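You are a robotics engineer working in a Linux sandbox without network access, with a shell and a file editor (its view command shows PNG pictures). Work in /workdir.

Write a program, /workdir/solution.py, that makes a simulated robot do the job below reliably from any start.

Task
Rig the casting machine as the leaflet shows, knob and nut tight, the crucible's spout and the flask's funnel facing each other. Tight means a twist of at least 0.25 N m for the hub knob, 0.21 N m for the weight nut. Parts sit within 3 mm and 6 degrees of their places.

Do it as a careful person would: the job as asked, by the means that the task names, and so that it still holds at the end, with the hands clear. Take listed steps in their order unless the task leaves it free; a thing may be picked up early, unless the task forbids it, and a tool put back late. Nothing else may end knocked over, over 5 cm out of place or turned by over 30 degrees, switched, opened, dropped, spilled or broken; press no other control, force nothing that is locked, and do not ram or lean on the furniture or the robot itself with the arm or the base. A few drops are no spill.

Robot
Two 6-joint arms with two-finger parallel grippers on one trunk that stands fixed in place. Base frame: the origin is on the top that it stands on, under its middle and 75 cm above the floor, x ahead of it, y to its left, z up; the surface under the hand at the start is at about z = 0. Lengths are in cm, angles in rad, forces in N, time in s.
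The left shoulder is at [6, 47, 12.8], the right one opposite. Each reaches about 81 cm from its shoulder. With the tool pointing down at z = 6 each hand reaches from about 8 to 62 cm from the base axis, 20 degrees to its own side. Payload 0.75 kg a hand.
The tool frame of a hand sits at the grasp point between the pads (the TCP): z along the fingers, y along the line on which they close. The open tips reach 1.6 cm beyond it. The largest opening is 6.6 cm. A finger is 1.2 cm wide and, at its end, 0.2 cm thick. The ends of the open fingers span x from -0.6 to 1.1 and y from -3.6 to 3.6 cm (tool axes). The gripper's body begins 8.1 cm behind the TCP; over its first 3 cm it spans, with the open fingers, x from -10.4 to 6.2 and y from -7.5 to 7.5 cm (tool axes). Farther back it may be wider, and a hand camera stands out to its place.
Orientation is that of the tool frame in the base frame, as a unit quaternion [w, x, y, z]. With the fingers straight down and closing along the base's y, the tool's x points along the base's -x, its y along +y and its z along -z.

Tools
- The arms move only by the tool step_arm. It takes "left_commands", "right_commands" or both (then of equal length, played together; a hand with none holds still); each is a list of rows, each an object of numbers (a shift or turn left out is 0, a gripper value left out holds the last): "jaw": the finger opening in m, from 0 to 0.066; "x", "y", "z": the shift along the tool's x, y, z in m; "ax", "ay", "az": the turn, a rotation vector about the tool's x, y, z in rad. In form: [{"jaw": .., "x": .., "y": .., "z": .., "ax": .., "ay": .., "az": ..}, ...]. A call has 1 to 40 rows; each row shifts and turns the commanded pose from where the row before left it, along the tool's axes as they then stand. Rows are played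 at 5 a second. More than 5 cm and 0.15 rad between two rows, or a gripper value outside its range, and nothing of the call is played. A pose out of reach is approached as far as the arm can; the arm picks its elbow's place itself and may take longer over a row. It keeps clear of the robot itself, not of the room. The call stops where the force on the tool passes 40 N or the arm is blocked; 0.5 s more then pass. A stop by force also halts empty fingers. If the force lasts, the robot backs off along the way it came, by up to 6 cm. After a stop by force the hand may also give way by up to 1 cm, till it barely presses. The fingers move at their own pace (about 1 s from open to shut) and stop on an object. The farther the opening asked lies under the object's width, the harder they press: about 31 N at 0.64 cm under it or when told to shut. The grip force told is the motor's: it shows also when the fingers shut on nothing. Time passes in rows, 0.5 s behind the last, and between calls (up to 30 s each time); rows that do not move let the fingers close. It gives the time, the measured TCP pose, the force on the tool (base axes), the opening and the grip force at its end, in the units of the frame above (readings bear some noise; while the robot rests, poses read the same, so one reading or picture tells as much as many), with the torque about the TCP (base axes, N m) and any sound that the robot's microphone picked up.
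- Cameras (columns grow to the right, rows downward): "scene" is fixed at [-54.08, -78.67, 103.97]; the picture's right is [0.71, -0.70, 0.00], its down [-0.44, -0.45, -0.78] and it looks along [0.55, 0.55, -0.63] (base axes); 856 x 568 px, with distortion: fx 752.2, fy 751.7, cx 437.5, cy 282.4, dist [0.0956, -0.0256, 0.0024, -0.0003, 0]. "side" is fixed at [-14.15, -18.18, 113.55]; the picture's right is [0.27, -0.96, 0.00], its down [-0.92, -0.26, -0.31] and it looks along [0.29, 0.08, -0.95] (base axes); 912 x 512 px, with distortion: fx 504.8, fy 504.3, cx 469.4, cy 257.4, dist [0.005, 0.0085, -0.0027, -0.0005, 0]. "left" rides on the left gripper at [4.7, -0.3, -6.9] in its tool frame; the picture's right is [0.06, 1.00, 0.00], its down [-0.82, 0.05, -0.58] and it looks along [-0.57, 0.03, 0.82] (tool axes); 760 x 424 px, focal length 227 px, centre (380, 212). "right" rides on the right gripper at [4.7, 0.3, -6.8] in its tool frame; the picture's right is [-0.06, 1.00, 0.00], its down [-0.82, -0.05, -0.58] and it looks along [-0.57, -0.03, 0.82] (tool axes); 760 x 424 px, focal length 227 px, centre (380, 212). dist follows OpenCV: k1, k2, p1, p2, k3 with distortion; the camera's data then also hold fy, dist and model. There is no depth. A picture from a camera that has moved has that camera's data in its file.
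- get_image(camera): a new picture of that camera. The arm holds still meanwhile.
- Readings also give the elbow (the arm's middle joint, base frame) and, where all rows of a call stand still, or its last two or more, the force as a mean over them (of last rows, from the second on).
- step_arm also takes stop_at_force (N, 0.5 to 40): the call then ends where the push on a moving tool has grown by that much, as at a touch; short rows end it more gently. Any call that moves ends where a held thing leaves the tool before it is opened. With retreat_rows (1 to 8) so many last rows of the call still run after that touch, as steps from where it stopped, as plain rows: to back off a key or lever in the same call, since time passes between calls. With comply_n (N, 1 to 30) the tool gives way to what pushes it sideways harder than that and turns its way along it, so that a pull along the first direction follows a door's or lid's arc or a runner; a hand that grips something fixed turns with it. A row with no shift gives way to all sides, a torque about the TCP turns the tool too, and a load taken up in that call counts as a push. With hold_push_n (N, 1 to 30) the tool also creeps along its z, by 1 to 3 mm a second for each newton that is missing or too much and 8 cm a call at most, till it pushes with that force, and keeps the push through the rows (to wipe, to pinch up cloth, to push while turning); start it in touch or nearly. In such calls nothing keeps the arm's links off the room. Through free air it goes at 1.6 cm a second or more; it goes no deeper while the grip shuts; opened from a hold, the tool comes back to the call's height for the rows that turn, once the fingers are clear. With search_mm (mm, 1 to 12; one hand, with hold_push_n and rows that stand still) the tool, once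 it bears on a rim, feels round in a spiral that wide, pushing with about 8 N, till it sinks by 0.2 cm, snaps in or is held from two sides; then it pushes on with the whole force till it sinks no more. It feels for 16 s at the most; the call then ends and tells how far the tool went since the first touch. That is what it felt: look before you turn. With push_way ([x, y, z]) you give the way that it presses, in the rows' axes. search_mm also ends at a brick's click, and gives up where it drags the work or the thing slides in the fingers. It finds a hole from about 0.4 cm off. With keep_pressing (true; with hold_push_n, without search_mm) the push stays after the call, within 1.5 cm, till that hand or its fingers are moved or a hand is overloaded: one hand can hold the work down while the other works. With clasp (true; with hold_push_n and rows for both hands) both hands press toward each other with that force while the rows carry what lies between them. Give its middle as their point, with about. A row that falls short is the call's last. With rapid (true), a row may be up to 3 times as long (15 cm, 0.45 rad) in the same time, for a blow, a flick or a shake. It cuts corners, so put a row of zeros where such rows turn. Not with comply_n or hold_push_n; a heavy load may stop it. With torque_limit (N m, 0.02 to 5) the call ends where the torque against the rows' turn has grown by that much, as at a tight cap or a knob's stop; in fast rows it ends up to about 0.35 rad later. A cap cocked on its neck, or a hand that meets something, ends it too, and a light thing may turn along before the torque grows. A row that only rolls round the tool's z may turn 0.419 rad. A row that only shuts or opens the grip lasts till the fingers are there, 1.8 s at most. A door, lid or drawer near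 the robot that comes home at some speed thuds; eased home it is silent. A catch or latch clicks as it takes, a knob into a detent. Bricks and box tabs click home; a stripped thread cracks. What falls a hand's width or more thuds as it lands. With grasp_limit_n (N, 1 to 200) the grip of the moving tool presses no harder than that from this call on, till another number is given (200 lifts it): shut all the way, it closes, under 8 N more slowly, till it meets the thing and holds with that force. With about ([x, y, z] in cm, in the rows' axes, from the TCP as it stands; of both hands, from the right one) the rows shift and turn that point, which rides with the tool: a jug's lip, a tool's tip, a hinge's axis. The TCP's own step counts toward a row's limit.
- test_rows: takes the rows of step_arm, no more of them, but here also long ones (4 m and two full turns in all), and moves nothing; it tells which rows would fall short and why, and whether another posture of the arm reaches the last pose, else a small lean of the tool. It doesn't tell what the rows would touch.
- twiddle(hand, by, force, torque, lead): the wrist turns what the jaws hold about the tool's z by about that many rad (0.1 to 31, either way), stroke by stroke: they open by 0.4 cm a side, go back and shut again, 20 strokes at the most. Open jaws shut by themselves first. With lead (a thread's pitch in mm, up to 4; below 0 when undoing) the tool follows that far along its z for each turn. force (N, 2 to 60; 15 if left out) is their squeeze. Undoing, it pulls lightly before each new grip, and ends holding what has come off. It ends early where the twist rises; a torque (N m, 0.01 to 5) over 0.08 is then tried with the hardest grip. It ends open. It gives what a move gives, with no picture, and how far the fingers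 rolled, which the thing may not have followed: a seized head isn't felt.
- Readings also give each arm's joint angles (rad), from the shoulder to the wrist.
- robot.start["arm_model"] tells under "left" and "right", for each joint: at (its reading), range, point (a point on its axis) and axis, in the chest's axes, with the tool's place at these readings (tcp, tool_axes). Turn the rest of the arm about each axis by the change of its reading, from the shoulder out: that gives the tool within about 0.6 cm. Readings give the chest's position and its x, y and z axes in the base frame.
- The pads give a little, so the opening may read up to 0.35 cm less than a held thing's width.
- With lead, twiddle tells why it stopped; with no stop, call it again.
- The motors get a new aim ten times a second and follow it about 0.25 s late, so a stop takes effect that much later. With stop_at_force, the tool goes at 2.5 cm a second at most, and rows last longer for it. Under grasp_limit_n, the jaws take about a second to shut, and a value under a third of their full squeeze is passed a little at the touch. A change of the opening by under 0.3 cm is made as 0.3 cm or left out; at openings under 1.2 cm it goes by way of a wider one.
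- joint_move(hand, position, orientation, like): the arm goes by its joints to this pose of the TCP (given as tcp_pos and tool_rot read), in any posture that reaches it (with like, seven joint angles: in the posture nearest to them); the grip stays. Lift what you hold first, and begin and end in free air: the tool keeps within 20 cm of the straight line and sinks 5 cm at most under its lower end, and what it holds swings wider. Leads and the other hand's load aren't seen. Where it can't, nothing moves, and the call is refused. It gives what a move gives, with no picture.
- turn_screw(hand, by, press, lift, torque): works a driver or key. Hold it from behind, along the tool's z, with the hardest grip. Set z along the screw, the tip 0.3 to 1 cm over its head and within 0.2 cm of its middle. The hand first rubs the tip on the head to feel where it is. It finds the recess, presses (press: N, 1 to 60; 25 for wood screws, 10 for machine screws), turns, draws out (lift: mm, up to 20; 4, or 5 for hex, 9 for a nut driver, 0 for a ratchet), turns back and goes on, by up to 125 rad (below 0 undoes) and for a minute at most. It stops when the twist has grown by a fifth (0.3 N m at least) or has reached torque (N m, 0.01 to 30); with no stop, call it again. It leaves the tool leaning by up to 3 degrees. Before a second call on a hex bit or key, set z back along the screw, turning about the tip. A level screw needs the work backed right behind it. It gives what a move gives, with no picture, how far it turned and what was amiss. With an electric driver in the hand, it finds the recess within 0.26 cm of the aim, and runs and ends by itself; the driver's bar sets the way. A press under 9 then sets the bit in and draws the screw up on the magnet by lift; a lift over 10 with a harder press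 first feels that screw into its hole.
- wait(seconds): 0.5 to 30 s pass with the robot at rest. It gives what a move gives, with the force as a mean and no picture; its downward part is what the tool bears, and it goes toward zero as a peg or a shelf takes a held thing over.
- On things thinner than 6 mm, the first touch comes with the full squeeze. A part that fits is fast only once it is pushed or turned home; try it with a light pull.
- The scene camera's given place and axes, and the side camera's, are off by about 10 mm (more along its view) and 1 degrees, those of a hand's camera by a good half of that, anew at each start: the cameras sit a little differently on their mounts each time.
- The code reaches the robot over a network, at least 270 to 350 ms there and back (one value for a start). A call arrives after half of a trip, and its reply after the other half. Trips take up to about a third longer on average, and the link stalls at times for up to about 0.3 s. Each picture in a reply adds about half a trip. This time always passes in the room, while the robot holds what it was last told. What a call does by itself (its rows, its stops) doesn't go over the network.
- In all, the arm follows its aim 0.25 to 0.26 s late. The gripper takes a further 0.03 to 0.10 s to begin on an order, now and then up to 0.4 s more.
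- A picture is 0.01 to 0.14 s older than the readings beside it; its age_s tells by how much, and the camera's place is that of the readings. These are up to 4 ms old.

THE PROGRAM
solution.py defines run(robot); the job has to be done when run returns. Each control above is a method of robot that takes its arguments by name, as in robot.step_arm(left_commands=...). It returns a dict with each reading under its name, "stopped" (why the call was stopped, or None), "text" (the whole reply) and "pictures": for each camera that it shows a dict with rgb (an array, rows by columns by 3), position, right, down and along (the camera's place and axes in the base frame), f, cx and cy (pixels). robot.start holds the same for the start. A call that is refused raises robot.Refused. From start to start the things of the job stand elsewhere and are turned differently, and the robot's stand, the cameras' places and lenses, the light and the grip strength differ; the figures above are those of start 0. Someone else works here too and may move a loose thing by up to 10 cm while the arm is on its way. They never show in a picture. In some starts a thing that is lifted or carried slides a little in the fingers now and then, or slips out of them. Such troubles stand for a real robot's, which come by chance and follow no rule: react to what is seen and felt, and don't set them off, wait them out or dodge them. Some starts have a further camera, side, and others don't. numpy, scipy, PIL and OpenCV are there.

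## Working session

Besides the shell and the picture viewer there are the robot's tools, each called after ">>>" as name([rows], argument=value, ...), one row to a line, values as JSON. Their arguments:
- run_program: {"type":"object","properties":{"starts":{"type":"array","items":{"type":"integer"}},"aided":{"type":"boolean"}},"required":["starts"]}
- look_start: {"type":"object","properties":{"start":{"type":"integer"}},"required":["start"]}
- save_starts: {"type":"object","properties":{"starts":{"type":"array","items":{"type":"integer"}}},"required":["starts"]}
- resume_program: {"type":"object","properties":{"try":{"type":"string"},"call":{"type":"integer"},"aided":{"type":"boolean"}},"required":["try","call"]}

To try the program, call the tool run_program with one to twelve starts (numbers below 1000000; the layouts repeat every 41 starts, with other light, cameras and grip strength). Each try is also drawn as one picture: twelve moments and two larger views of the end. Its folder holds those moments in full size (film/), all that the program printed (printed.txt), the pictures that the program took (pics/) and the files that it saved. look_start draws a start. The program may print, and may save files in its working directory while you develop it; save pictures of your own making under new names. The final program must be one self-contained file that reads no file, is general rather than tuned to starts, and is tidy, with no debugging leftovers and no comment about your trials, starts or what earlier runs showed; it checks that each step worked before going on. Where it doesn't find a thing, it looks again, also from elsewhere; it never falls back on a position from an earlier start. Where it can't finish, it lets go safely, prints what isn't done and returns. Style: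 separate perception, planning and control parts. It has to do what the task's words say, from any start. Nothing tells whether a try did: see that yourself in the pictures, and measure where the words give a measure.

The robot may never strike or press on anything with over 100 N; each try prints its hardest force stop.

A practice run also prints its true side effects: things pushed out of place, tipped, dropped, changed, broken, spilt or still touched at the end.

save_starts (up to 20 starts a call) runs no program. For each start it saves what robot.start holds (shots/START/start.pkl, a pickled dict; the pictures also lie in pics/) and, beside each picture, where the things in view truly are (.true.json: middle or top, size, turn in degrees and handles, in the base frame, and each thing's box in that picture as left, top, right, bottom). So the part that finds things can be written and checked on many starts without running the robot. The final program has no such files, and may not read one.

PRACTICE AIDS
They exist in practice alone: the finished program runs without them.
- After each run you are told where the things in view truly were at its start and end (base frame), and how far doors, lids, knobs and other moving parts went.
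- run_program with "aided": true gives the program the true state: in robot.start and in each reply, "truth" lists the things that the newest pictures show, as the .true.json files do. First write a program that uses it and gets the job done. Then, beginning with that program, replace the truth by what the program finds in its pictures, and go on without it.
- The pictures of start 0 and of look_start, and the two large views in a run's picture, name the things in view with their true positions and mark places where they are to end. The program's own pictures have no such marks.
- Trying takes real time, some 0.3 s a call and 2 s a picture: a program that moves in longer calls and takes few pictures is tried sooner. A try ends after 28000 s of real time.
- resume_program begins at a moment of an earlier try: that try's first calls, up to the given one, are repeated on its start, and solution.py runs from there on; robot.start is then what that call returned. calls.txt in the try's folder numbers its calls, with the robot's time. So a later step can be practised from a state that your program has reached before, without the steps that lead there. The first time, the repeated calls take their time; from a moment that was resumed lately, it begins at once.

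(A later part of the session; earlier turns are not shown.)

```bash
cd /workdir && cat src/f_find.py src/g_track.py
```

```text
LOOSE, FLAT = np.array([1, 1, 1, 0.3, 0.3, 0.3]), np.array([1, 1, 1, 1e-3, 1e-3, 0.3])


class Plan:
    """A grid over the table top, onto which pictures are laid."""

    PITCH = 0.5
    LOW, HIGH = np.array([-10.0, -76.0]), np.array([74.0, 82.0])
    SPOTS = np.dstack(np.meshgrid(*map(np.arange, LOW, HIGH, (PITCH, PITCH)), indexing="ij"))
    FARTHEST = 55.0

    def __init__(self, shots, known):
        """What the known things cover in the shots is left out."""
        self.shots = shots
        self.colours = [shot.colours * ~shot.silhouette([thing.body for thing in known], 2) for shot in shots]

    @classmethod
    def cells(cls, points):
        cells = np.round((points[..., :2] - cls.LOW) / cls.PITCH).astype(int)
        return tuple(np.moveaxis(np.clip(cells, 0, np.array(cls.SPOTS.shape[:2]) - 1), -1, 0))

    def layer(self, z):
        """The colour flags that each shot shows at each spot at the height z."""
        points = np.dstack([self.SPOTS, np.full(self.SPOTS.shape[:2], z)])
        return np.array([shot.look_up(colours, points) * (np.linalg.norm(points - shot.camera[:3, 3], axis=2) < self.FARTHEST)
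                         for shot, colours in zip(self.shots, self.colours)])

    def share(self, colour, z):
        """The share of the shots that show the colour at each spot at the height z."""
        flags = self.layer(z)
        return (((flags & colour) > 0).sum(axis=0) / ((flags > 0).sum(axis=0) + 0.25)).astype(np.float32)

    def patches(self, kind, z, count, within=True):
        """The places, with their turns, that look most like a patch of this kind's colour and size."""
        share, (length, width) = self.share(kind.colour, z), kind.patch
        yaws = np.arange(0, np.pi, 0.04) if length > 2 * width else [0.0]
        offsets = lattice((length / 2 + 2, length / 2 + 2, 0), self.PITCH)
        responses = []
        for yaw in yaws:
            along, across = np.abs(offsets @ turn(yaw * Z))[:, :2].T
            outside = np.hypot(np.maximum(along - (length - width) / 2, 0), across) - width / 2
            core, rim = outside < 0.1, (outside > 0.6) & (outside < 2)
            kernel = (core / core.sum() - 0.8 * rim / rim.sum()).reshape(int(len(offsets) ** 0.5), -1).T
            responses.append(cv2.filter2D(share, -1, kernel))
        response, turned = np.max(responses, axis=0) * within, np.argmax(responses, axis=0)
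        for _ in range(count):
            peak = np.unravel_index(np.argmax(response), response.shape)
            if response[peak] < 0.12:
                return
            yield np.r_[self.SPOTS[peak], z], yaws[turned[peak]]
            response[np.linalg.norm(self.SPOTS - self.SPOTS[peak], axis=2) < max(0.4 * length, 2.5)] = 0


def attitudes(kind, yaw, tilts):
    """Rotations in which a thing may lie, leaning by each of the tilts."""
    if kind is BAR:
        return [turn((yaw + end) * Z) @ turn(way * lean * X) for end in (0, np.pi) for lean in tilts for way in {1, -1 if lean else 1}]
    yaws = np.arange(0, kind.period - 0.01, np.pi / 12) if kind.period else [0.0]
    leans = [lean * np.array([np.cos(a), np.sin(a), 0]) for lean in tilts
             for a in np.linspace(0, 2 * np.pi, max(1, round(13 * np.sin(lean))), endpoint=False)]
    return [turn(lean) @ turn(yaw * Z) for lean in leans for yaw in yaws]


def cover(shots, kind, where, others):
    """The share of a thing's visible surface that has its colour."""
    skin = kind.shape.skin[kind.shape.skin[:, 2] > 7.7] if kind is ROD else kind.shape.skin
    middle = skin.mean(axis=0)
    points = apply(where, middle + 0.85 * (skin[::len(skin) // 150 + 1] - middle))
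    flags = np.concatenate([shot.look_up(shot.colours, points[~shot.hidden(points, others)]) for shot in shots])
    return ((flags & kind.colour) > 0).sum() / max((flags > 0).sum(), 10)


def best_views(shots, point, count):
    """The shots that show a point from nearest by."""
    around = point + lattice(1.5, (1.5, 1.5, 3))
    merits = [(shot.look_up(shot.colours, around) > 0).mean() / np.linalg.norm(shot.camera[:3, 3] - point) for shot in shots]
    return [shots[i] for i in np.argsort(merits)[::-1][:count] if merits[i] > 0.006]


def examine(shots, kind, spot, yaw, tilts, others=()):
    """Fits a thing of this kind to what shows at a spot; gives the likeliest Fit."""
    shape, large = kind.shape, kind.patch[0] > 10
    shots = best_views(shots, spot, 8 if large else 5)
    shifts = (lattice((4, 1.2, 0.75), (0.4, 0.2, 0.25), turn(yaw * Z)) if kind is BAR else
              lattice((3.6, 3.6, 1.5), (0.3, 0.3, 1.5)) if large else lattice((1.4, 1.4, 0.6), (0.2, 0.2, 0.3)))
    trials = []
    for rotation in attitudes(kind, yaw, tilts):
        guess = pose([*(spot - rotation @ kind.core)[:2], 0.6 - shape.lowest(rotation)], rotation)
        trials.append(slide(shots[:3], shape, guess, shifts, others))
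    fits = [Fit(pose(spot))]
    for guess, _ in sorted(trials, key=lambda trial: -trial[1])[:5]:
        if large:
            guess = fit_edges(shots, shape, guess, [1, 1, 2, 0.2, 0.2, 0.2], others, (14, 10, 6, 4)).pose
        if kind is BAR:
            guess = slide(shots, shape, guess, lattice((6, 0.3, 0.3), 0.15, guess[:3, :3]), others)[0]
        fits.append(fit_edges(shots, shape, guess, LOOSE, others, (5, 3, 2)))
    return settle(shots, kind, max(fits, key=lambda fit: fit.support), others)


def settle(shots, kind, fit, others):
    """The fit with its colour judged, or one that has the thing lie flat if that is about as good."""
    where = fit.pose
    if kind is FLASK:
        where = fit.pose = pose(where[:3, 3], turn(swing(where[:3, 2], Z - where[2, 0] * where[:3, 0])) @ where[:3, :3])
    if fit.count and tilt(where) < 0.5 and kind is not BASE:
        top = pose([0, 0, kind.shape.hulls[0][:, 2].max() * (kind is not FLASK)])
        guess = nudged(where @ top, np.r_[0, 0, 0, swing(where[:3, 2], Z)]) @ inverse(top)
        flat = fit_edges(shots, kind.shape, guess, FLAT, others, (4, 3, 2))
        fit = flat if flat.support > fit.support - 0.05 else fit
    fit.cover = cover(shots, kind, fit.pose, others) if fit.count else 0.0
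    return fit


def opened(mask, *size):
    return cv2.morphologyEx(mask.astype(np.uint8), cv2.MORPH_OPEN, np.ones(size)) > 0


def grown(mask, *size):
    return cv2.dilate(mask.astype(np.uint8), np.ones(size)) > 0


def clutter(shots, known, top):
    """How high the things stand, at each spot of the plan, that are neither the base nor a part.

    What a shot shows bare table through is free, and so is what lies over a broad wooden board.
    Whatever stands up from such a board may be thin and tall, and whatever stands wide across
    the far side is a leaflet that leans back.
    """
    plan = Plan(shots, known)
    wooden = ~grown(~grown(plan.share(WOOD, 1.0) > 0.4, 11, 11), 11, 11)
    boards = grown(opened(wooden, 15, 15), 5, 5)
    for i, colours in enumerate(plan.colours):
        bare, low = (~grown((colours & flags) == 0, 4, 4) for flags in (BARE, BARE | WOOD))
        plan.colours[i] = (colours & SEEN) * ((colours & BARE) == 0) + BARE * bare + WOOD * low

    def filled(z, free):
        flags = np.bitwise_or.reduce(plan.layer(z))
        return ((flags & SEEN) > 0) & ((flags & free) == 0)

    taken = np.zeros_like(top)
    for thing in known:
        taken[Plan.cells(apply(thing.pose, thing.shape.skin))] = True
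    taken = grown(taken, 3, 3)
    foot = (opened(filled(0.4, BARE) & ~taken, 3, 3) | filled(0.8, BARE) & wooden) & (top | (Plan.SPOTS[..., 0] > 0))
    heights, stack = np.where(foot | opened(wooden, 15, 15), 1.0, 0.0), foot & ~taken
    for z in np.arange(1.6, 18, 0.8):
        stack = opened(foot & grown(stack, 3, 3) & np.where(boards | (z > 2.5), filled(z, WOOD), filled(z, BARE)), 3, 3)
        heights[stack] = z + 0.4
    heights[opened((heights > 3.5) & boards, 3, 3)] = 17
    cards = grown(opened(filled(1.6, WOOD) & (Plan.SPOTS[..., 0] > 30), 9, 49), 9, 5) & foot
    return np.where(cards, np.minimum(CARD_SLOPE * Plan.PITCH * np.cumsum(cards, axis=0), CARD_HEIGHT), heights)


class Scene:
    """What is known of the room: the base, the parts, and whatever else stands on the table."""

    def __init__(self, eyes):
        self.eyes, self.things, self.base, self.mounted = eyes, [], None, {}
        self.top = np.ones(Plan.SPOTS.shape[:2], bool)
        self.heights = np.zeros(self.top.shape)

    def all_of(self, kind):
        return [thing for thing in self.things if thing.kind is kind]

    def loose(self, kind=None):
        return [thing for thing in self.things[1:] if kind in (None, thing.kind) and thing not in self.mounted.values()]

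    def bodies(self, but=None, near=None):
        return [thing.body for thing in self.things if thing is not but
                and (near is None or np.linalg.norm(thing.middle - near) < thing.shape.ball[1] + 8)]

    def missing(self):
        return [kind for kind in PARTS if len(self.all_of(kind)) < kind.count]

    def obstacles(self, but=None, more=()):
        """Points on everything that stands on the table, but for one thing and with more bodies."""
        beside = cv2.erode(self.heights, np.ones((3, 3)))
        points = [np.c_[Plan.SPOTS[self.heights > 0], self.heights[self.heights > 0]]]
        for z in np.arange(0.5, CARD_HEIGHT, 1.0):
            side = (self.heights > z) & (beside < z)
            points.append(np.c_[Plan.SPOTS[side], np.full(side.sum(), z)])
        points += [apply(where, shape.skin) for shape, where in self.bodies(but) + list(more)]
        return cKDTree(np.vstack(points))

    def find_base(self, shots):
        """Finds the base in each shot by itself, and learns the arms' errors from that; gives the shots that show it."""
        fits = {}
        for shot in shots:
            for spot, yaw in Plan([shot], []).patches(BASE, 2.0, 2):
                fit = examine([shot], BASE, spot, yaw, [0])
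                if fit.support > 0.5 and fit.cover > 0.4 and fit.count > 200:
                    fits[shot] = fit
                    break
        agreeing = [[shot for shot in fits if np.all(abs(difference(fits[shot].pose, fit.pose)) < [7, 7, 7, 0.25, 0.25, 0.25])]
                    for fit in fits.values()]
        showing = max(agreeing, key=len, default=[])
        if showing:
            first = fits[showing[0]].pose
            self.base = Thing(BASE, pose(first[:3, 3] * [1, 1, 0], turn(heading(first[:3, 0]) * Z)))
            self.base.sigma = np.array([9, 9, 0.01, 1e-3, 1e-3, 1])
            self.things = [self.base]
            for shot in showing:
                shot.camera = self.base.pose @ inverse(fits[shot].pose) @ shot.camera
            adjust(showing, self.things, self.eyes, (2, 2))
            for shot in set(shots) - set(showing):
                shot.camera = shot.eye.camera(shot.q)
        return showing

    def find_top(self, shots):
        """Finds how far the table top goes."""
        bare = cv2.morphologyEx((Plan(shots, []).share(BARE, 0) > 0.5).astype(np.uint8), cv2.MORPH_OPEN, np.ones((7, 7)))
        _, labels, stats, _ = cv2.connectedComponentsWithStats(bare)
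        wide = bare * (stats[labels, cv2.CC_STAT_AREA] * Plan.PITCH ** 2 > 150).astype(np.uint8)
        self.top = cv2.fillConvexPoly(np.zeros_like(bare), cv2.convexHull(cv2.findNonZero(wide)), 1) > 0

    def find_parts(self, shots, kinds, tilts, within=True):
        """Adds the things of these kinds that the shots show; tells whether there were any."""
        before = len(self.things)
        for kind in kinds:
            doubtful, wanted = [], kind.count - len(self.all_of(kind))
            for spot, yaw in Plan(shots, self.things).patches(kind, kind.level, wanted + 5, self.top & within):
                fit = examine(shots, kind, spot, yaw, tilts[:2] if kind is BAR else tilts[:1], self.bodies(near=spot))
                if fit.support > 0.62 and self.credible(kind, fit):
                    self.things.append(Thing(kind, (fit if kind.period else self.leaning(shots, kind, fit, tilts[:2])).pose))
                elif fit.cover > 0.5:
                    doubtful.append(fit)
                if len(self.all_of(kind)) == kind.count:
                    break
            for fit in sorted(doubtful, key=lambda fit: -fit.support * fit.cover)[:wanted + 1]:
                if len(self.all_of(kind)) < kind.count:
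                    fit = self.leaning(shots, kind, fit, tilts)
                    if self.credible(kind, fit):
                        self.things.append(Thing(kind, fit.pose))
        return len(self.things) > before

    def refine(self, shots):
        """Fits the things, the cameras and the arms' errors to all the shots together."""
        adjust(shots, self.things, self.eyes, (6, 4, 3))
        for i, thing in enumerate(self.things):
            if thing is not self.base:
                views, others = best_views(shots, thing.core, 6), self.bodies(but=thing)
                fit = fit_edges(views, thing.shape, thing.pose, LOOSE, others, (3, 2))
                self.things[i] = Thing(thing.kind, settle(views, thing.kind, fit, others).pose)
        adjust(shots, self.things, self.eyes, (2, 2))

    def leaning(self, shots, kind, fit, tilts):
        """The better of a fit and one that has the thing lean."""
        if kind is BAR or len(tilts) < 2:
            return fit
        spot = apply(fit.pose, kind.core)
        other = examine(shots, kind, spot, 0, tilts[1:], self.bodies(near=spot))
        return other if other.support > fit.support + 0.02 and self.credible(kind, other) else fit

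    def credible(self, kind, fit):
        taken = any(np.linalg.norm(thing.core - apply(fit.pose, kind.core)) < 1.5 for thing in self.things)
        floor = fit.pose[2, 3] + kind.shape.lowest(fit.pose[:3, :3])
        return fit.support > 0.55 and fit.cover > 0.55 and fit.count > 90 and -0.6 < floor < 8 and not taken


def fit_loose(scene, thing, shot, reach):
    """Fits a thing that is known to within reach, and notes its pose if it is still there."""
    others, lean = scene.bodies(but=thing, near=thing.middle), 0.1 if tilt(thing.pose) > 0.02 else 0.01
    guess = slide([shot], thing.shape, thing.pose, lattice((reach, reach, reach / 2), reach / 8), others)[0]
    fit = fit_edges([shot], thing.shape, guess, [reach / 2, reach / 2, reach / 4, lean, lean, 0.1], others, (5, 3, 2),
                    prior=thing.pose, about=thing.core)
    fit.cover = cover([shot], thing.kind, fit.pose, others)
    D("  loose", thing.kind.name, "sup %.2f cov %.2f n %d" % (fit.support, fit.cover, fit.count), mmdeg(difference(fit.pose, thing.pose)))
    if fit.support < 0.45 or fit.cover < 0.4 or fit.count < 30:
        return False
    thing.pose = fit.pose
    return True


def fit_held(shot, shape, hold, known):
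    """A held body's pose in the tool's frame; it may have slid or swung between the pads since it was at hold.

    known tells whether hold was itself found in a picture.
    """
    view, pinch = shot.from_tool(), np.array([PAD, 0, 1.0])
    free = [0.3, 0.05, 0.3, 0.02, 0.2, 0.03]
    steady = fit_edges([view], shape, hold, [0.03] * 3 + [0.01] * 3 if known else [0.15, 0.08, 0.1, 0.02, 0.05, 0.03],
                       reaches=(3, 2) if known else (7, 4, 2), about=pinch)
    swings = [pose(pinch, turn(angle * Y)) @ pose(-pinch) @ hold for angle in np.arange(-0.6, 0.61, 0.1)]
    trials = [slide([view], shape, guess, lattice((1.2, 0.1, 1.2), 0.08), least=40) for guess in swings]
    moved = max((fit_edges([view], shape, guess, free, reaches=(4, 3, 2), about=pinch)
                 for guess, _ in sorted(trials, key=lambda trial: -trial[1])[:3]), key=lambda fit: fit.support)
    D("  held sup %.2f n %d" % (steady.support, steady.count), mmdeg(difference(steady.pose, hold)), "moved %.2f" % moved.support, mmdeg(difference(moved.pose, hold)))
    return moved if moved.support > steady.support + 0.05 else steady


def fit_machine(scene, shot, shaky=False):
    """Moves the machine to where this shot shows it; gives the share of its outline that was found.

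    shaky tells that the casting arm may have moved on the hub.
    """
    machine, bar = [scene.base, *scene.mounted.values()], scene.mounted.get(STEPS[0])
    frame, believed = machine[:2], shot.camera
    rest = [thing for thing in scene.things if thing not in frame and thing.may_show_in(shot)]
    scene.base.expect(*[1e-3] * 3, *[1e-4] * 3)
    if bar:
        bar.expect(*([0.05, 0.05, 0.1, 0.02, 0.02, 0.03] if shaky else [0.01] * 3 + [0.002] * 3))
    shot.sigma = np.array([0.2] * 3 + [0.005] * 3)
    matches = adjust([shot], frame, [], (9, 5, 3, 2), rest)
    support = sum(match.support(thing.pose) * match.count for thing, match in matches) / max(sum(m.count for _, m in matches), 60)
    change, shot.camera = believed @ inverse(shot.camera), believed
    D("  machine %.2f" % support, [(m.count, round(m.support(t.pose), 2)) for t, m in matches], mmdeg(difference(change @ machine[0].pose, machine[0].pose)), mmdeg(difference(bar.pose, bar.expected)) if bar else "")
    if support > 0.4:
        for thing in machine:
            thing.pose = change @ thing.pose
    return support > 0.4


def fit_mounted(scene, thing, shot, place):
    """Fits a part that was let go at or over its place; tells whether it shows there."""
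    others = scene.bodies(but=thing, near=thing.middle)
    guesses = [place, thing.pose, slide([shot], thing.shape, place, lattice((0.4, 0.4, 2), 0.08) + [0, 0, 1.5], others)[0]]
    fits = [fit_edges([shot], thing.shape, guess, [0.15, 0.15, 0.15, 0.05, 0.05, 0.05], others, (5, 3, 2)) for guess in guesses]
    D("  mounted", [("%.2f" % f.support, mmdeg(difference(f.pose, place))) for f in fits])
    fit = max(fits, key=lambda found: found.support + 0.04 * (found is fits[0]))
    thing.pose = fit.pose
    return fit.support > 0.4


def find_funnel(scene, flask, shot):
    """Turns the flask's pose so that its funnel is at -x, if the shot shows either end; the other end is plain."""
    way = np.sign((shot.camera[:3, 3] - flask.core) @ flask.pose[:3, 0])
    spots = lattice((0, 1.9, 1.9), 0.15)
    spots = spots[np.linalg.norm(spots, axis=1) < 1.9]
    points = apply(flask.pose, spots + way * FLASK_END * X)
    shown = shot.inside(shot.pixel(points)) & ~shot.hidden(points, scene.bodies(but=flask))
    if shown.mean() < 0.7 or way * unit(shot.camera[:3, 3] - points.mean(axis=0)) @ flask.pose[:3, 0] < 0.35:
        return False
    light, ramp = np.log(shot.light(shot.pixel(points[shown])[None])[0].mean(axis=1) + 0.005), spots[shown] + X
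    roughness = np.std(light - ramp @ np.linalg.lstsq(ramp, light, rcond=None)[0])
    D("  funnel", way, "%.3f" % roughness, shown.mean())
    if 0.1 < roughness < 0.15:
        return False
    if (roughness > 0.15) == (way > 0):
        flask.pose = flask.pose @ pose(rotation=turn(np.pi * Z))
    return True
```

```bash
cd /workdir && cat src/l_plan.py x_dev.py replay.py build.py pv.py
```

```text
# ======================================================================================
# Planning
# ======================================================================================

TURNS = np.arange(24) * np.pi / 12
PITCHES = np.radians([-45, -30, -15, 0, 15, 30, 45])
UNFIT = 1e3


class Grip:
    """The ways to hold a kind of part: a table of tool poses in its frame, by pitch and by turn.

    The pads meet the part at the point at, with the tips staying at the height floor or over it.
    It can be held at the given turns (in steps of TURNS, and opposite to them). From standoff
    farther back the tips are clear of it.
    """

    def __init__(self, kind, at, floor, width, turns=range(12), standoff=2.5, squeeze=200, pad=PAD):
        self.kind, self.at, self.width, self.standoff, self.squeeze = kind, np.array(at, float), width, standoff, squeeze
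        self.opening = min(width + 1.2, 6.6)
        self.barred = np.array([0 if i % 12 in turns else UNFIT for i in range(len(TURNS))])
        self.poses = np.array([[self.grasp(pitch, angle, floor, pad) for angle in TURNS] for pitch in PITCHES])

    def grasp(self, pitch, angle, floor, pad):
        inset = np.clip((self.at[2] - floor - 0.53 * abs(np.sin(pitch))) / np.cos(pitch), 0.2, 1.6)
        rise = max(0.0, floor + 0.53 * abs(np.sin(pitch)) + inset * np.cos(pitch) - self.at[2])
        contact = pose(self.at + rise * Z, turn(angle * Z) @ FINGERS_DOWN @ turn(pitch * Y))
        return contact @ pose([-(PAD if pitch else pad), 0, inset - 1.6])


GRIPS = {grip.kind: grip for grip in (
    Grip(BAR, (BAR_BALANCE, 0, 0.7), 0.2, 3.6, turns=[0]),
    Grip(WASHER, (0, 0, 0.5), 0.2, 3.0),
    Grip(KNOB, (0, 0, 1.5), 0.35, 4.0, standoff=3.0, pad=0.1),
    Grip(WEIGHT, (0, 0, 0.8), 0.3, 4.6),
    Grip(NUT, (0, 0, 1.1), 0.25, 3.0, pad=0.15),
    Grip(CARRIAGE, (0, 0, 0.6), 0.2, 4.8, turns=[0, 6], standoff=2.8),
    Grip(CRADLE, (0, 0, 1.6), 0.6, 5.2, turns=[0], standoff=3.2),
    Grip(FLASK, (0, 0, 0), -0.6, 5.0, turns=[0], standoff=4.2),
    Grip(CRUCIBLE, (0, 0, 3.65), 2.5, 4.85, turns=[0, 1, 2, 10, 11], squeeze=15),
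    Grip(ROD, (0, 0, 9.2), 8.3, 1.4, standoff=2.8))}


class Step:
    """One step of the leaflet: a part goes down to a place on its carrier, and meets it entry above that.

    aim is how well it has to be lined up, twist the torque that makes it tight, and shove the way
    that it is pushed last.
    """

    def __init__(self, kind, carrier, place, entry, aim, twist=0.0, shove=0.0):
        self.kind, self.carrier, self.place, self.entry = kind, carrier, np.array(place, float), entry
        self.aim, self.twist, self.shove = aim, twist, shove
        self.period = 2 * np.pi if kind is FLASK else kind.period

    def target(self, carrier, angle=0.0):
        return carrier @ pose(self.place, turn(angle * Z))


def on_spindle(kind, z, aim, twist=0.0):
    return Step(kind, BASE, (0, 0, z), SPINDLE_TOP - z, aim, twist)


def on_stud(kind, z, aim, twist=0.0):
    return Step(kind, BAR, (STUD, 0, z), STUD_TOP - z, aim, twist)


STEPS = [on_spindle(BAR, HUB_TOP, 0.06),
         on_spindle(WASHER, HUB_TOP + BAR_THICKNESS, 0.08),
         on_spindle(KNOB, HUB_TOP + BAR_THICKNESS + 0.8, 0.08, twist=0.25),
         *(on_stud(WEIGHT, BAR_THICKNESS + 1.4 * i, 0.08) for i in range(WEIGHT.count)),
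         on_stud(NUT, BAR_THICKNESS + 1.4 * WEIGHT.count, 0.06, twist=0.21),
         Step(CARRIAGE, BAR, (CARRIAGE_AT, 0, BAR_THICKNESS), 0.8, 0.06),
         Step(CRADLE, BAR, (CRADLE_AT, 0, BAR_THICKNESS), 0.8, 0.06),
         Step(FLASK, BAR, (PLATE_AT - 0.03 - FLASK_END, 0, BAR_THICKNESS + 3.62), 0.5, 0.12, shove=0.55),
         Step(CRUCIBLE, BAR, (CARRIAGE_AT, 0, BAR_THICKNESS + 0.9), 0.9, 0.1),
         Step(ROD, BASE, (*SOCKET, 1.0), SOCKET_TOP - 1.0, 0.06)]


def shortfall(gap, wanted):
    return np.maximum(wanted - gap, 0)


def backed(tools, by):
    """Tool poses drawn back along their own axes."""
    return tools @ pose(-by * Z)


def lifted(tools, by):
    return pose(by * Z) @ tools


def grasp_costs(kins, grip, where, obstacles, rise):
    """How awkward it is for each arm to hold a part at where, by pitch and turn, to let go and to lift it by rise."""
    tools = where @ grip.poses
    stages = tools, backed(tools, grip.standoff), lifted(tools, rise)
    leeway = np.array([np.min([kin.leeway(stage) for stage in stages], axis=0) for kin in kins])
    costs = np.where((leeway > 0.1) & (tools[..., 2, 2] < -0.55), shortfall(leeway, 2.0), UNFIT)
    chosen = costs.min(axis=0) < UNFIT
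    if chosen.any():
        tips, body = (np.min([shape.clearance(stage[chosen], obstacles) for stage in stages], axis=0)
                      for shape in (finger_sweep(grip.width, grip.opening), HAND))
        costs[:, chosen] += 2 * shortfall(tips, 0.5) + 40 * shortfall(tips, 0.08) + 2 * shortfall(body, 1.6) + 15 * shortfall(body, 0.5)
    return costs + 2 * np.arccos(np.clip(-tools[..., 2, 2], -1, 1)) ** 2


def by_turn(costs):
    """A table of grasp costs as it would be with the part turned by each of TURNS."""
    return np.array([np.roll(costs, -k, axis=2) for k in range(len(TURNS))])


def mount_costs(kins, step, target, obstacles):
    """grasp_costs at a step's place, each way of holding taking the best of the turns at which the part fits there.

    Also gives that turn.
    """
    grip = GRIPS[step.kind]
    costs = grasp_costs(kins, grip, target, obstacles, step.entry + 2.0) + grip.barred
    costs += np.where(PITCHES == 0, 0, UNFIT if step.twist else 1 + 4 * PITCHES ** 2)[:, None]
    if step.twist:
        costs += np.array([0.3 * shortfall(kin.wrist_angles(target @ grip.poses)[1], 0) for kin in kins])
    stride = max(1, round(step.period / TURNS[1]))
    options = by_turn(costs)[::stride]
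    return options.min(axis=0), TURNS[::stride][options.argmin(axis=0)]


def least(costs):
    return tuple(map(int, np.unravel_index(np.argmin(costs), costs.shape)))


class Move:
    """One carry: an arm takes a thing in one way (pitch, turn), and mounts it at an angle or sets it down at a spot."""

    def __init__(self, cost, thing, choice, angle=None, spot=None):
        self.cost, self.thing, self.choice, self.angle, self.spot = cost, thing, choice, angle, spot
        self.arm, self.way = choice[0], choice[1:]


class Planner:
    """Chooses which arm carries which part where."""

    RELAY = 4.0

    def __init__(self, scene):
        self.scene = scene
        self.setbacks = {kind: np.zeros((len(scene.eyes), len(PITCHES), len(TURNS))) for kind in PARTS}

    @property
    def kins(self):
        return [eye.kin for eye in self.scene.eyes]

    def target(self, step, angle=0.0):
        bar = self.scene.mounted.get(STEPS[0])
        carrier = self.scene.base.pose if step.carrier is BASE else bar.pose if bar else self.target(STEPS[0])
        return step.target(carrier, angle)

    def future(self, until=None):
        """The bodies that will have been mounted before a step, or at the end."""
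        steps = STEPS[:STEPS.index(until)] if until else STEPS
        return [(step.kind.shape, self.target(step)) for step in steps if step not in self.scene.mounted]

    def pick_costs(self, thing, obstacles):
        grip = GRIPS[thing.kind]
        return grasp_costs(self.kins, grip, thing.pose, obstacles, 3.0) + grip.barred + self.setbacks[thing.kind]

    def choose(self, step):
        """The next carry on the way to a step."""
        moves = []
        for thing in self.scene.loose(step.kind):
            obstacles = self.scene.obstacles(but=thing)
            picks = self.pick_costs(thing, obstacles)
            mounts, angles = mount_costs(self.kins, step, self.target(step), obstacles)
            choice = least(picks + mounts)
            moves.append(Move((picks + mounts)[choice], thing, choice, angle=angles[choice]))
            if moves[-1].cost > picks.min() + mounts.min() + self.RELAY:
                moves.append(self.relay(thing, picks, mounts))
        return min(moves, key=lambda move: move.cost)

    def spots(self, thing, obstacles, arms):
        """Free spots on the table for a thing, within reach of the given arms; the handiest first."""
        top = cv2.erode(self.scene.top.astype(np.uint8), np.ones((25, 25))) > 0
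        spots = np.pad(Plan.SPOTS[::5, ::5][top[::5, ::5]], ((0, 0), (0, 1)))
        room = cKDTree(obstacles.data[:, :2]).query(spots[:, :2])[0] - thing.kind.patch[1] / 2
        tools = np.array([[tool_pose(spot + 5 * Z, heading(spot - kin.shoulder)) for spot in spots] for kin in self.kins])
        leeway = np.min([self.kins[arm].leeway(tools[arm]) for arm in arms], axis=0)
        costs = (shortfall(room, 7) + 10 * shortfall(room, 2.5) + 2 * shortfall(leeway, 4) + 0.3 * shortfall(spots[:, 0], 18)
                 + 0.02 * np.linalg.norm(spots - thing.core, axis=1))
        for _ in range(6):
            yield spots[np.argmin(costs)]
            costs[np.linalg.norm(spots - spots[np.argmin(costs)], axis=1) < 5] = np.inf

    def relay(self, thing, picks, onward):
        """The best carry to a free spot, given the costs of the picks here and of what follows a pick there."""
        grip, obstacles, moves = GRIPS[thing.kind], self.scene.obstacles(thing, self.future()), []
        level = pose(-grip.at * [1, 1, 0] - thing.shape.lowest(np.eye(3)) * Z)
        for spot in self.spots(thing, obstacles, {least(picks)[0], least(onward)[0]}):
            places = np.array([pose(spot, turn(angle * Z)) @ level for angle in TURNS])
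            there = by_turn(grasp_costs(self.kins, grip, places[0], obstacles, 3.0))
            room = thing.shape.clearance(lifted(places, 1.5), obstacles)
            first, second = picks + there, (there + onward).min(axis=(1, 2, 3)) + 20 * shortfall(room, 1.4)
            k = np.argmin(first.min(axis=(1, 2, 3)) + second)
            moves.append(Move(first[k].min() + second[k] + self.RELAY, thing, least(first[k]), spot=places[k]))
        return min(moves, key=lambda move: move.cost)


def viewpoints(eye, point, obstacles, toward=None):
    """Tool poses from which the hand camera sees a point from nearby, the best first.

    With toward they see it at a slant, from that way or from the opposite one.
    """
    ahead = (7, 10) if toward is not None else (-1, 4)
    tools = np.array([tool_pose(point + turn(yaw * Z) @ [-by, side, up], yaw) for yaw in TURNS for by in ahead
                      for side in (-8, 0, 8) for up in (7, 11, 16)])
    tools = tools[eye.kin.leeway(tools) > 0.5]
    if len(tools):
        room = np.min([shape.clearance(tools, obstacles) for shape in (HAND, finger_sweep(0.0, 7.0))], axis=0)
        sights = (tools @ eye.mount)[:, :3, 3] - point
        seen = np.einsum("ni,nij->nj", -unit(sights), tools[:, :3, :3])
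        behind = (np.arctan2(-seen[:, 0], seen[:, 2]) > 0.4) & (abs(seen[:, 1]) > 0.1)
        costs = 0.1 * np.linalg.norm(sights, axis=1) + (0 if toward is None else 8 * shortfall(abs(unit(sights) @ toward), 0.65))
        return [tools[i] for i in np.argsort(costs) if room[i] > 2.5 and not behind[i]]
    return []


def pulled_in(kin, tool, margin=0.5):
    """The pose, drawn toward or pushed away from the shoulder until the arm reaches it; None if it never does."""
    out = unit((kin.wrist(tool) - kin.shoulder) * [1, 1, 0])
    for by in sorted(np.arange(-25, 15, 0.5), key=abs):
        if kin.leeway(shifted(tool, by * out)) >= margin:
            return shifted(tool, by * out)
    return None


def route(kin, start, goal, obstacles, gap, load=None):
    """The shortest of some ways between two poses that keeps the hand and its load (shape, pose) clear."""
    bodies = [(HAND, np.eye(4)), (finger_sweep(0.0, float(np.ceil(gap))), np.eye(4))] + ([load] if load else [])

    def room(poses):
        return np.min([shape.clearance(poses @ local, obstacles) for shape, local in bodies], axis=0)

    wanted = min(2.5, *(room(np.array([start, goal])) - 0.05))
    best, best_cost = None, np.inf
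    for height, radius in [(None, None)] + [(h, r) for h in (12, 16, 20, 24, 28) for r in (None, 40, 30)]:
        stops = [pulled_in(kin, lifted(end, max(height - end[2, 3], 0)), min(0.5, kin.leeway(end)))
                 for end in (start, goal)] if height else []
        if any(stop is None for stop in stops):
            continue
        if radius:
            middle = kin.path(*stops, 3.0, 0.1)
            middle = middle[len(middle) // 2]
            out = (kin.wrist(middle) - kin.shoulder) * [1, 1, 0]
            stops.insert(1, shifted(middle, radius * unit(out) - out))
        legs = zip([start] + stops, stops + [goal])
        poses = np.array([t for a, b in legs if np.abs(a - b).max() > 1e-3 for t in kin.path(a, b, 2.5, 0.105)] or [goal])
        ends = np.min([np.linalg.norm(poses[:, :3, 3] - end[:3, 3], axis=1) for end in (start, goal)], axis=0)
        cost = (shortfall(room(poses), np.minimum(wanted + 0.25 * ends, 2.5)).max()
                + 5 * shortfall(kin.leeway(poses), min(0, kin.leeway(start))).max())
        if cost < best_cost - 0.05:
            best, best_cost = poses, cost
        if cost == 0:
            break
    return best, best_cost
import pickle, time, os, traceback, sys
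np.set_printoptions(precision=2,suppress=True,linewidth=170)
class EndOfRecord(BaseException): pass
def records(folder):
    with open(folder+'/record.pkl','rb') as f:
        while True:
            try: yield pickle.load(f)
            except EOFError: return
class Refused(Exception): pass
class Proxy:
    """records the replies; can replay the first calls of an earlier record"""
    def __init__(self,robot,folder=None,upto=10**9,record=True):
        self.robot=robot; self.n=0; self.upto=upto if folder else 0; self.truth={}; self.last=None
        self.Refused=robot.Refused if robot else Refused
        self.old=records(folder) if folder else None
        self.start=next(self.old) if folder else dict(robot.start)
        self.f=open('record.pkl','wb') if record else None
        self.save(self.start); self.note(self.start)
    def save(self,x):
        if self.f: pickle.dump(x,self.f); self.f.flush()
    def note(self,r):
        self.last=r
        if r.get('truth'): self.truth=r['truth']
    def __getattr__(self,name):
        def call(**kw):
            self.n+=1
            if self.n<=self.upto:
                try: oname,okw,r=next(self.old)
                except StopIteration: raise EndOfRecord()
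                if oname!=name: print('REPLAY MISMATCH',self.n,oname,name); raise EndOfRecord()
            else:
                if self.robot is None: raise EndOfRecord()
                try: r=dict(getattr(self.robot,name)(**kw))
                except self.robot.Refused as e: r=dict(refused=str(e))
            self.save((name,kw,r))
            if 'refused' in r: raise self.Refused(r['refused'])
            self.note(r); return r
        return call
PROXY=None; LOGF=sys.stdout
def D(*a):
    if PROXY.n>=PROXY.upto or PROXY.robot is None: print('[%d]'%PROXY.n,*a,flush=True,file=LOGF)
def mmdeg(d): return np.round(d*[10,10,10,57.3,57.3,57.3],1)
def run(robot):
    global PROXY,LOGF
    LOGF=open('log.txt','w')
    cfg=open('/workdir/resume.txt').read().split() if os.path.exists('/workdir/resume.txt') and 'arm_model' not in robot.start or robot.start['clock']>0.5 else []
    PROXY=Proxy(robot,'/workdir/runs/'+cfg[0],int(cfg[1])) if cfg else Proxy(robot)
    t0=time.process_time()
    try: main(PROXY)
    except Exception: traceback.print_exc(file=LOGF); print(traceback.format_exc()[-200:])
    import resource
    print('calls',PROXY.n,'cpu %.0f'%(time.process_time()-t0),'MB',resource.getrusage(0).ru_maxrss//1024)

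def state(A): return 'gap %.2f/%.0f F %s Tz %.2f j5 %.2f'%(A.gap,A.reply[A.side+'_finger_force'],np.round(A.force,1),A.reply[A.side+'_ft_torque'][2],A.q[5])
def TRUTH(thing):
    c=[t for t in PROXY.truth if thing.kind.name.split()[-1] == t['name'].split()[-1].replace('counter','')]
    if not c: return ''
    t=min(c,key=lambda t:np.linalg.norm(thing.middle-t['centre'])); return 'truth',t['centre'],t['yaw'],t['tilt']
# ./py replay.py RUN [upto] : runs solution.py offline on a record
import sys
src=open('/workdir/solution.py').read()
G={'__name__':'sol'}; exec(compile(src,'solution.py','exec'),G)
def play(run,upto=10**9):
    G['PROXY']=G['Proxy'](None,'/workdir/runs/'+run,upto,record=False)
    try: G['main'](G['PROXY'])
    except G['EndOfRecord'] as e:
        tb=e.__traceback__; fr=[]
        while tb: fr.append(tb.tb_frame); tb=tb.tb_next
        return fr
if __name__=='__main__': play(sys.argv[1],*map(int,sys.argv[2:]))
import sys,glob
src=''.join(open(f).read() for f in sorted(glob.glob('/workdir/src/*.py')))
open('/workdir/lib.py','w').write(src)
for f in sys.argv[1:]: src+='\n\n'+open(f).read()
open('/workdir/solution.py','w').write(src)
# ./py pv.py RUN n1 n2 ... : crops of recorded pictures (turned upright)
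import sys,pickle,cv2,numpy as np
def recs(run):
    out=[]
    with open('/workdir/runs/%s/record.pkl'%run,'rb') as f:
        while True:
            try: out.append(pickle.load(f))
            except EOFError: return out
if __name__=='__main__':
    R=recs(sys.argv[1]); ims=[]; w=int(sys.argv[2])
    for n in map(int,sys.argv[3:]):
        p=list(R[n][2]['pictures'].values())[0]['rgb'][:,:,::-1]
        h=min(424,int(w*0.8)); y0=int(np.clip(175-h//2,0,424-h))
        im=p[y0:y0+h,380-w//2:380+w//2][::-1,::-1]; im=cv2.resize(im,(500,int(500*h/w)),interpolation=cv2.INTER_CUBIC)
        cv2.putText(im,str(n),(5,20),0,0.6,(255,255,0),2); ims.append(im)
    while len(ims)%3: ims.append(ims[0]*0)
    cv2.imwrite('/tmp/m.png',np.vstack([np.hstack(ims[i:i+3]) for i in range(0,len(ims),3)]))
```

```bash
cd /workdir && cut -c1-210 runs/020_start10/log.txt | tail -120
```

```text
[61]   press 1.80 ahead 0.05 gap 3.58/21 F [ 0.8 -0.2 -3.6] Tz 0.01 j5 2.50
[62]   press 2.25 ahead 0.23 gap 3.58/21 F [ 0.1  0.9 -3.2] Tz 0.01 j5 2.50
[63]   press 2.70 ahead 0.28 gap 3.58/21 F [ 0.3  0.5 -3.1] Tz 0.00 j5 2.50
[64]   press 3.15 ahead 0.52 gap 3.58/22 F [-0.1  1.4  4.9] Tz 0.01 j5 2.50
[65]   held sup 0.80 n 317 [ 0.1  0.  -0.2 -0.1 -0.4 -0. ] moved 0.80 [ 0.1  0.  -0.2 -0.2 -0.4 -0. ]
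[65]   machine 0.63 [(276, 0.47)] [-0.7 -0.1  0.2  0.   0.2 -0.1] 
[65] lowered [-0.  -0.8  0.2  0.5 -0.2  0.5] gap 3.58/22 F [-0.1  1.4  4.9] Tz 0.01 j5 2.50
[69]   machine 0.70 [(364, 0.39)] [ 0.9  0.1 -0.2  0.2  0.  -0. ] 
[69]   mounted [('0.87', array([-0.4, -0. ,  1.6,  2.8, -0.2,  0.5])), ('0.87', array([-0.4,  0. ,  1.5,  2.8, -0.2,  0.5])), ('0.87', array([-0.4, -0. ,  1.6,  2.8, -0.2,  0.5]))]
[69] placed casting arm [-0.4 -0.   1.6  2.8 -0.2  0.5] ('truth', [37.5, 4.5, 10.0], -90.0, 3)
[69] ===== washer cost 2.8 (0, 3, 2) 2.6179938779914944 None [53.   42.04  0.08] tilt 0.00
[69] travel 25 risk 0.00 [53.36 42.05  9.38]
[71]   loose washer sup 0.91 cov 0.88 n 91 [ 0.6 -0.2 -1.8 -0.1 -0.1  0. ]
[73]   loose washer sup 0.87 cov 0.87 n 119 [-0.6  0.   0.6  0.  -0.5  0.1]
[74] at grasp [ 0.1 -1.4 -0.4 -0.1 -0.2 -0. ] gap 4.19/0 F [0.3 0.1 0.9] Tz -0.05 j5 0.13
[75] closed gap 2.85/21 F [-0.3  0.4  2.1] Tz -0.03 j5 0.13
[77]   held sup 0.80 n 120 [-2.2  0.1 -0.8  0.  -1.9  0. ] moved 0.81 [-2.3  0.1 -0.6  0.  -2.2 -0. ]
[77] travel 22 risk 0.05 [37.69  6.75 14.19]
[79]   held sup 0.65 n 122 [-0.2 -0.2  0.  -0.5  0.1  0. ] moved 0.67 [-0.2 -0.1 -0.1 -1.4  0.4 -0.2]
[79]   machine 0.76 [(332, 0.63), (279, 0.8)] [-0.2  0.  -0.3  0.   0.1 -0. ] [ 0.  0.  0.  0. -0.  0.]
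[81]   held sup 0.52 n 120 [-0.3  0.1  0.  -0.4  0.4 -0. ] moved 0.58 [-0.4  0.1  0.3  0.3  1.7  0. ]
[81]   machine 0.78 [(294, 0.41), (292, 0.31)] [ 0.9  0.2  1.1  0.  -0.2 -0.1] [-0.1 -0.   0.1  0.1 -0.   0. ]
[83]   held sup 0.58 n 119 [-0.  -0.  -0.   0.2 -0.1  0. ] moved 0.59 [ 0.1 -0.1 -0.1  0.3  0.1 -0. ]
[83]   machine 0.78 [(295, 0.48), (280, 0.33)] [-0.8 -0.8 -0.3 -0.1  0.1  0. ] [-0.1 -0.   0.  -0.  -0.   0. ]
[83] hover 1.3 [-1.3  0.5  4.5  0.2 -0.3 -0.2] gap 2.85/21 F [ 0.7 -0.3  0.6] Tz -0.04 j5 2.46
[85]   held sup 0.58 n 119 [-0.  0.  0.  0.  0. -0.] moved 0.58 [ 0.  -0.  -0.   0.1  0.1 -0. ]
[85]   machine 0.77 [(292, 0.56), (285, 0.71)] [ 0.1  0.7 -0.2  0.1  0.1 -0. ] [-0.1 -0.   0.   0.  -0.   0. ]
[85] hover 0.4 [ 0.3  0.2  5.7 -0.1  0.1 -0.1] gap 2.85/21 F [ 0.4 -0.4  0.2] Tz -0.08 j5 2.45
[86]   press 0.45 ahead 0.09 gap 2.85/21 F [ 0.3 -0.1  0.4] Tz -0.02 j5 2.45
[87]   press 0.90 ahead 0.02 gap 2.85/21 F [-0.2 -0.2  0.7] Tz 0.01 j5 2.45
[88]   press 1.17 ahead 0.07 gap 2.85/22 F [-0.3  0.2  0.8] Tz -0.01 j5 2.45
[89]   held sup 0.54 n 120 [ 0.  -0.1 -0.   0.   0.   0. ] moved 0.55 [ 0.4 -0.1 -0.3  0.1  0.9  0.1]
[89]   machine 0.76 [(294, 0.67), (278, 0.77)] [-0.2 -0.1 -0.  -0.  -0.  -0.1] [ 0. -0.  0. -0.  0.  0.]
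[89] entered [ 0.2 -0.4 16.7 -0.1  0.1 -0. ]
[90]   press 0.45 ahead -0.06 gap 2.85/21 F [0.3 0.5 0.4] Tz -0.04 j5 2.45
[91]   press 0.90 ahead 0.02 gap 2.85/21 F [0.3 0.3 0.8] Tz 0.00 j5 2.45
[92]   press 1.35 ahead 0.02 gap 2.85/21 F [-1.   1.7  3.6] Tz -0.01 j5 2.45
[93]   press 1.80 ahead 0.10 gap 2.83/21 F [-0.2  0.9  1.8] Tz 0.03 j5 2.45
[94]   press 2.25 ahead 0.46 gap 2.82/22 F [-1.8  2.9  9.3] Tz 0.09 j5 2.45
[95]   held sup 0.45 n 109 [-0.2 -0.1 -0.4  0.  -0.3  0. ] moved 0.51 [ 1.  -0.2 -2.  -0.5  0.9 -0. ]
[95]   machine 0.54 [(297, 0.63), (257, 0.39)] [ 0.1  0.1 -0.4 -0.3  0.  -0. ] [ 0.   0.  -0.1 -0.2  0.  -0.1]
[95] lowered [ 0.4 -2.   1.2 -0.7  0.5  0. ] gap 2.82/22 F [-1.8  2.9  9.3] Tz 0.09 j5 2.45
[99]   machine 0.76 [(351, 0.62), (317, 0.81)] [ 0.1  0.3 -0.3  0.4 -0.  -0. ] [ 0.4 -0.   0.1  0.   0.5 -0.1]
[99]   mounted [('0.52', array([ 0.6, -0.2,  1. ,  3.1, -1. , -0. ])), ('0.53', array([ 0.1, -1.2,  2.9,  1.8,  1.6,  0. ])), ('0.53', array([ 0. , -2.2,  4.8, -0.2,  1.5, -0. ]))]
[99] placed washer [ 0.6 -0.2  1.   3.1 -1.  -0. ] ('truth', [37.5, 6.4, 7.9], 77.0, 2)
[99] ===== hub knob cost 0.0 (0, 3, 13) 6.021385919380436 None [21.91 27.22  0.15] tilt 0.01
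[99] travel 50 risk 0.00 [21.74 27.2  10.1 ]
[102]   loose hub knob sup 0.62 cov 0.96 n 244 [ 0.1 -1.   0.   0.2 -1.3 -0. ]
[104]   loose hub knob sup 0.65 cov 0.94 n 319 [ 1.8  0.5  0.1  1.2 -3.2  0.1]
[105] at grasp [ 0.5 -0.2 -0.7 -0.1 -0.2 -0.1] gap 5.22/0 F [ 0.3 -0.2  0.8] Tz 0.00 j5 -2.03
[106] closed gap 3.85/21 F [-0.7 -0.2  2.4] Tz -0.02 j5 -2.03
[108]   held sup 0.60 n 339 [ 0.2  0.1  0.  -0.5 -0.1 -0. ] moved 0.60 [ 0.2  0.1  0.1 -0.5 -0.1  0. ]
[108] travel 48 risk 0.00 [37.68  6.64 14.35]
[111]   held sup 0.60 n 340 [ 0.   0.1  0.1 -0.3  0.1 -0. ] moved 0.60 [ 0.   0.1  0.1 -0.4  0.1 -0.1]
[111]   machine 0.74 [(310, 0.49), (228, 0.33)] [-0.9 -0.5  0.2 -0.1  0.  -0. ] [-0.  0.  0.  0. -0. -0.]
[113]   held sup 0.61 n 340 [-0. -0.  0. -0. -0.  0.] moved 0.61 [-0.  -0.   0.  -0.  -0.1  0. ]
[113]   machine 0.76 [(282, 0.45), (236, 0.57)] [ 0.4 -0.4  0.8 -0.1  0.   0.1] [-0.1  0.   0.  -0.  -0.   0. ]
[115]   held sup 0.61 n 339 [ 0.  0.  0. -0.  0. -0.] moved 0.61 [-0.  0.  0. -0. -0. -0.]
[115]   machine 0.77 [(280, 0.45), (241, 0.37)] [ 0.6  0.8 -0.9  0.1 -0.  -0.1] [-0. -0.  0.  0. -0.  0.]
[115] hover 1.5 [ 1.5 -0.1  8.1 -0.1  0.1  0.1] gap 3.85/21 F [ 0.3 -0.2  0.4] Tz -0.06 j5 2.45
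[117]   held sup 0.60 n 340 [ 0.  0. -0. -0. -0. -0.] moved 0.60 [ 0.  0. -0. -0. -0. -0.]
[117]   machine 0.76 [(275, 0.66), (240, 0.74)] [-0.1 -0.2  0.7 -0.   0.   0. ] [-0.  0.  0. -0. -0. -0.]
[117] hover 1.2 [-1.1  0.5  2.8  0.1  0.1 -0.2] gap 3.85/22 F [ 0.8 -0.5  0.5] Tz -0.05 j5 2.45
[119]   held sup 0.61 n 339 [-0. -0.  0.  0. -0.  0.] moved 0.61 [-0.  0.  0. -0. -0. -0.]
[119]   machine 0.77 [(278, 0.7), (239, 0.82)] [ 0.  -0.  -0.1  0.  -0.  -0.1] [-0. -0.  0. -0. -0. -0.]
[119] hover 1.0 [ 0.8 -0.5  7.1  0.1 -0.2  0.3] gap 3.85/21 F [ 0.3 -0.4  0.6] Tz -0.03 j5 2.46
[120]   press 0.45 ahead -0.22 gap 3.85/21 F [ 0.8 -0.4  0.4] Tz 0.00 j5 2.46
[121]   press 0.90 ahead -0.19 gap 3.85/21 F [ 0.6 -0.8  0.2] Tz -0.02 j5 2.46
[122]   press 1.35 ahead 0.11 gap 3.84/20 F [-0.1  0.9  8.1] Tz 0.04 j5 2.46
[123]   press 1.80 ahead 0.59 gap 3.79/20 F [-0.8  1.9  9.6] Tz -0.03 j5 2.46
[124]   held sup 0.60 n 341 [-0.5  0.1 -0.3 -0.1 -0.6 -0. ] moved 0.61 [-0.7  0.1 -0.2 -0.1 -0.9 -0.1]
[124]   machine 0.76 [(265, 0.65), (247, 0.79)] [-0.2  0.2  0.   0.   0.1  0.1] [-0.  0.  0. -0. -0.  0.]
[124] lowered [-0.4 -0.2  9.3  0.3 -0.2  0.3] gap 3.79/20 F [-0.8  1.9  9.6] Tz -0.03 j5 2.46
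[126] stroke 0 True gap 3.76/10 F [ 0.8 -0.6  2.3] Tz 0.03 j5 -2.68 None
[128]   machine 0.78 [(256, 0.45), (256, 0.53)] [ 0.5 -0.2  0.1  0.1 -0.1 -0. ] [ 0.1  0.   0.1 -0.1 -0.   0. ]
[128]   mounted [('0.60', array([-0.4, -0.3,  2.5, -0. , -0. ,  0. ])), ('0.60', array([-0.4, -0.3,  2.5, -0.1,  0. , 65.8])), ('0.60', array([-0.4, -0.4,  2.6, -0.2, -0. , -0. ]))]
[129] regrip height 0.83 [ 0.5 -0.5  2.5 -0.2 -0.4  0.1]
[131] stroke 1 True gap 3.74/10 F [ 1.7 -1.7  4.5] Tz 0.11 j5 -2.68 None
[134] stroke 2 True gap 3.72/11 F [ 1.7 -2.9 -0.9] Tz 0.06 j5 -2.68 None
[137] stroke 3 True gap 3.64/10 F [ 1.5 -2.   0.1] Tz 0.08 j5 -2.68 None
[139]   machine 0.76 [(246, 0.67), (253, 0.76)] [ 0.2  0.2 -0.2  0.1 -0.   0. ] [-0.  -0.   0.1 -0.1  0.1 -0. ]
[139]   mounted [('0.24', array([-0.2, -0.9,  3.2,  0.8,  0.2,  0. ])), ('0.23', array([ 0. , -1.4,  2.8, -0.6,  0. , 52.9])), ('0.58', array([-0.3, -0.6,  5.6, -0.6,  0.1,  0. ]))]
[140] regrip height 0.48 [ 3.2 -1.   7.8 -0.5 -0.8 -0.1]
[142] stroke 4 True gap 3.64/10 F [ 3.5 -2.7  0.3] Tz 0.06 j5 -2.69 None
[145] stroke 5 True gap 3.76/10 F [ 0.8 -0.3 -0.4] Tz 0.04 j5 -2.69 None
[148] stroke 6 True gap 3.85/11 F [ 1.1 -0.7 -0.3] Tz 0.03 j5 -2.68 None
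[150]   machine 0.64 [(257, 0.51), (266, 0.53)] [-0.3  0.4 -0.1  0.   0.1 -0. ] [-0.1  0.3 -0.3 -0.9 -0.   0. ]
[150]   mounted [('0.62', array([-0.4, -0.1,  2.9,  0.2,  0. ,  0. ])), ('0.21', array([-2.4, -3.2,  2.4,  5.4,  3.6, 53. ])), ('0.62', array([-0.4, -0.1,  2.9,  0.2,  0. ,  0. ]))]
[151] regrip height 0.06 [ 4.1 -1.2  7.  -0.9 -0.9  0.4]
[153] stroke 7 False gap 2.71/9 F [-1.3  1.8  0.6] Tz -0.05 j5 1.36 stopped in row 5 (left hand): the torque grew by the amount asked; the commanded pose is now the measured one
[155]   machine 0.72 [(270, 0.39), (261, 0.17)] [-0.9 -0.6 -0.4 -0.1  0.   0.1] [ 0.2 -0.2 -1.4 -1.3 -0.1 -0.1]
[155]   mounted [('0.66', array([-0.3,  0.2,  2.9,  0.1,  0.1, -0.1])), ('0.08', array([-17.5,  -4.4,   0.5,  -1.2,   2.1, -77.5])), ('0.65', array([-0.3,  0.2,  2.9,  0.1,  0.1, -0. ]))]
Traceback (most recent call last):
  File "solution.py", line 2055, in run
    try: main(PROXY)
         ~~~~^^^^^^^
  File "solution.py", line 2004, in main
    Job(robot).work()
    ~~~~~~~~~~~~~~~^^
  File "solution.py", line 1996, in work
    self.advance(step)
    ~~~~~~~~~~~~^^^^^^
  File "solution.py", line 1984, in advance
    hand.mount(step, target)
    ~~~~~~~~~~^^^^^^^^^^^^^^
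  File "solution.py", line 1839, in mount
    self.screw(step, target)
    ~~~~~~~~~~^^^^^^^^^^^^^^
  File "solution.py", line 1875, in screw
    elif self.regrip(step, target, 0.0, 10) < 0.25 and not free:
         ~~~~~~~~~~~^^^^^^^^^^^^^^^^^^^^^^^
  File "solution.py", line 1852, in regrip
    self.approach(goal, backed(goal, 0.7))
    ~~~~~~~~~~~~~^^^^^^^^^^^^^^^^^^^^^^^^^
  File "solution.py", line 1652, in approach
    self.follow(first[:-1] + [line[0] - extra] + [q - (1 - s) * extra for q, s in zip(line, shares)], **options)
    ~~~~~~~~~~~^^^^^^^^^^^^^^^^^^^^^^^^^^^^^^^^^^^^^^^^^^^^^^^^^^^^^^^^^^^^^^^^^^^^^^^^^^^^^^^^^^^^^^^^^^^^^^^^^
  File "solution.py", line 1636, in follow
    raise Trouble("the %s arm was held up: %s" % (self.side, self.reply["stopped"] or "out of reach"))
<run_path>.Trouble: the left arm was held up: stopped in row 3 (left hand): the force on the tool passed its limit at 41 N (the readings are from after the stop); the commanded pose is now the measured one
```

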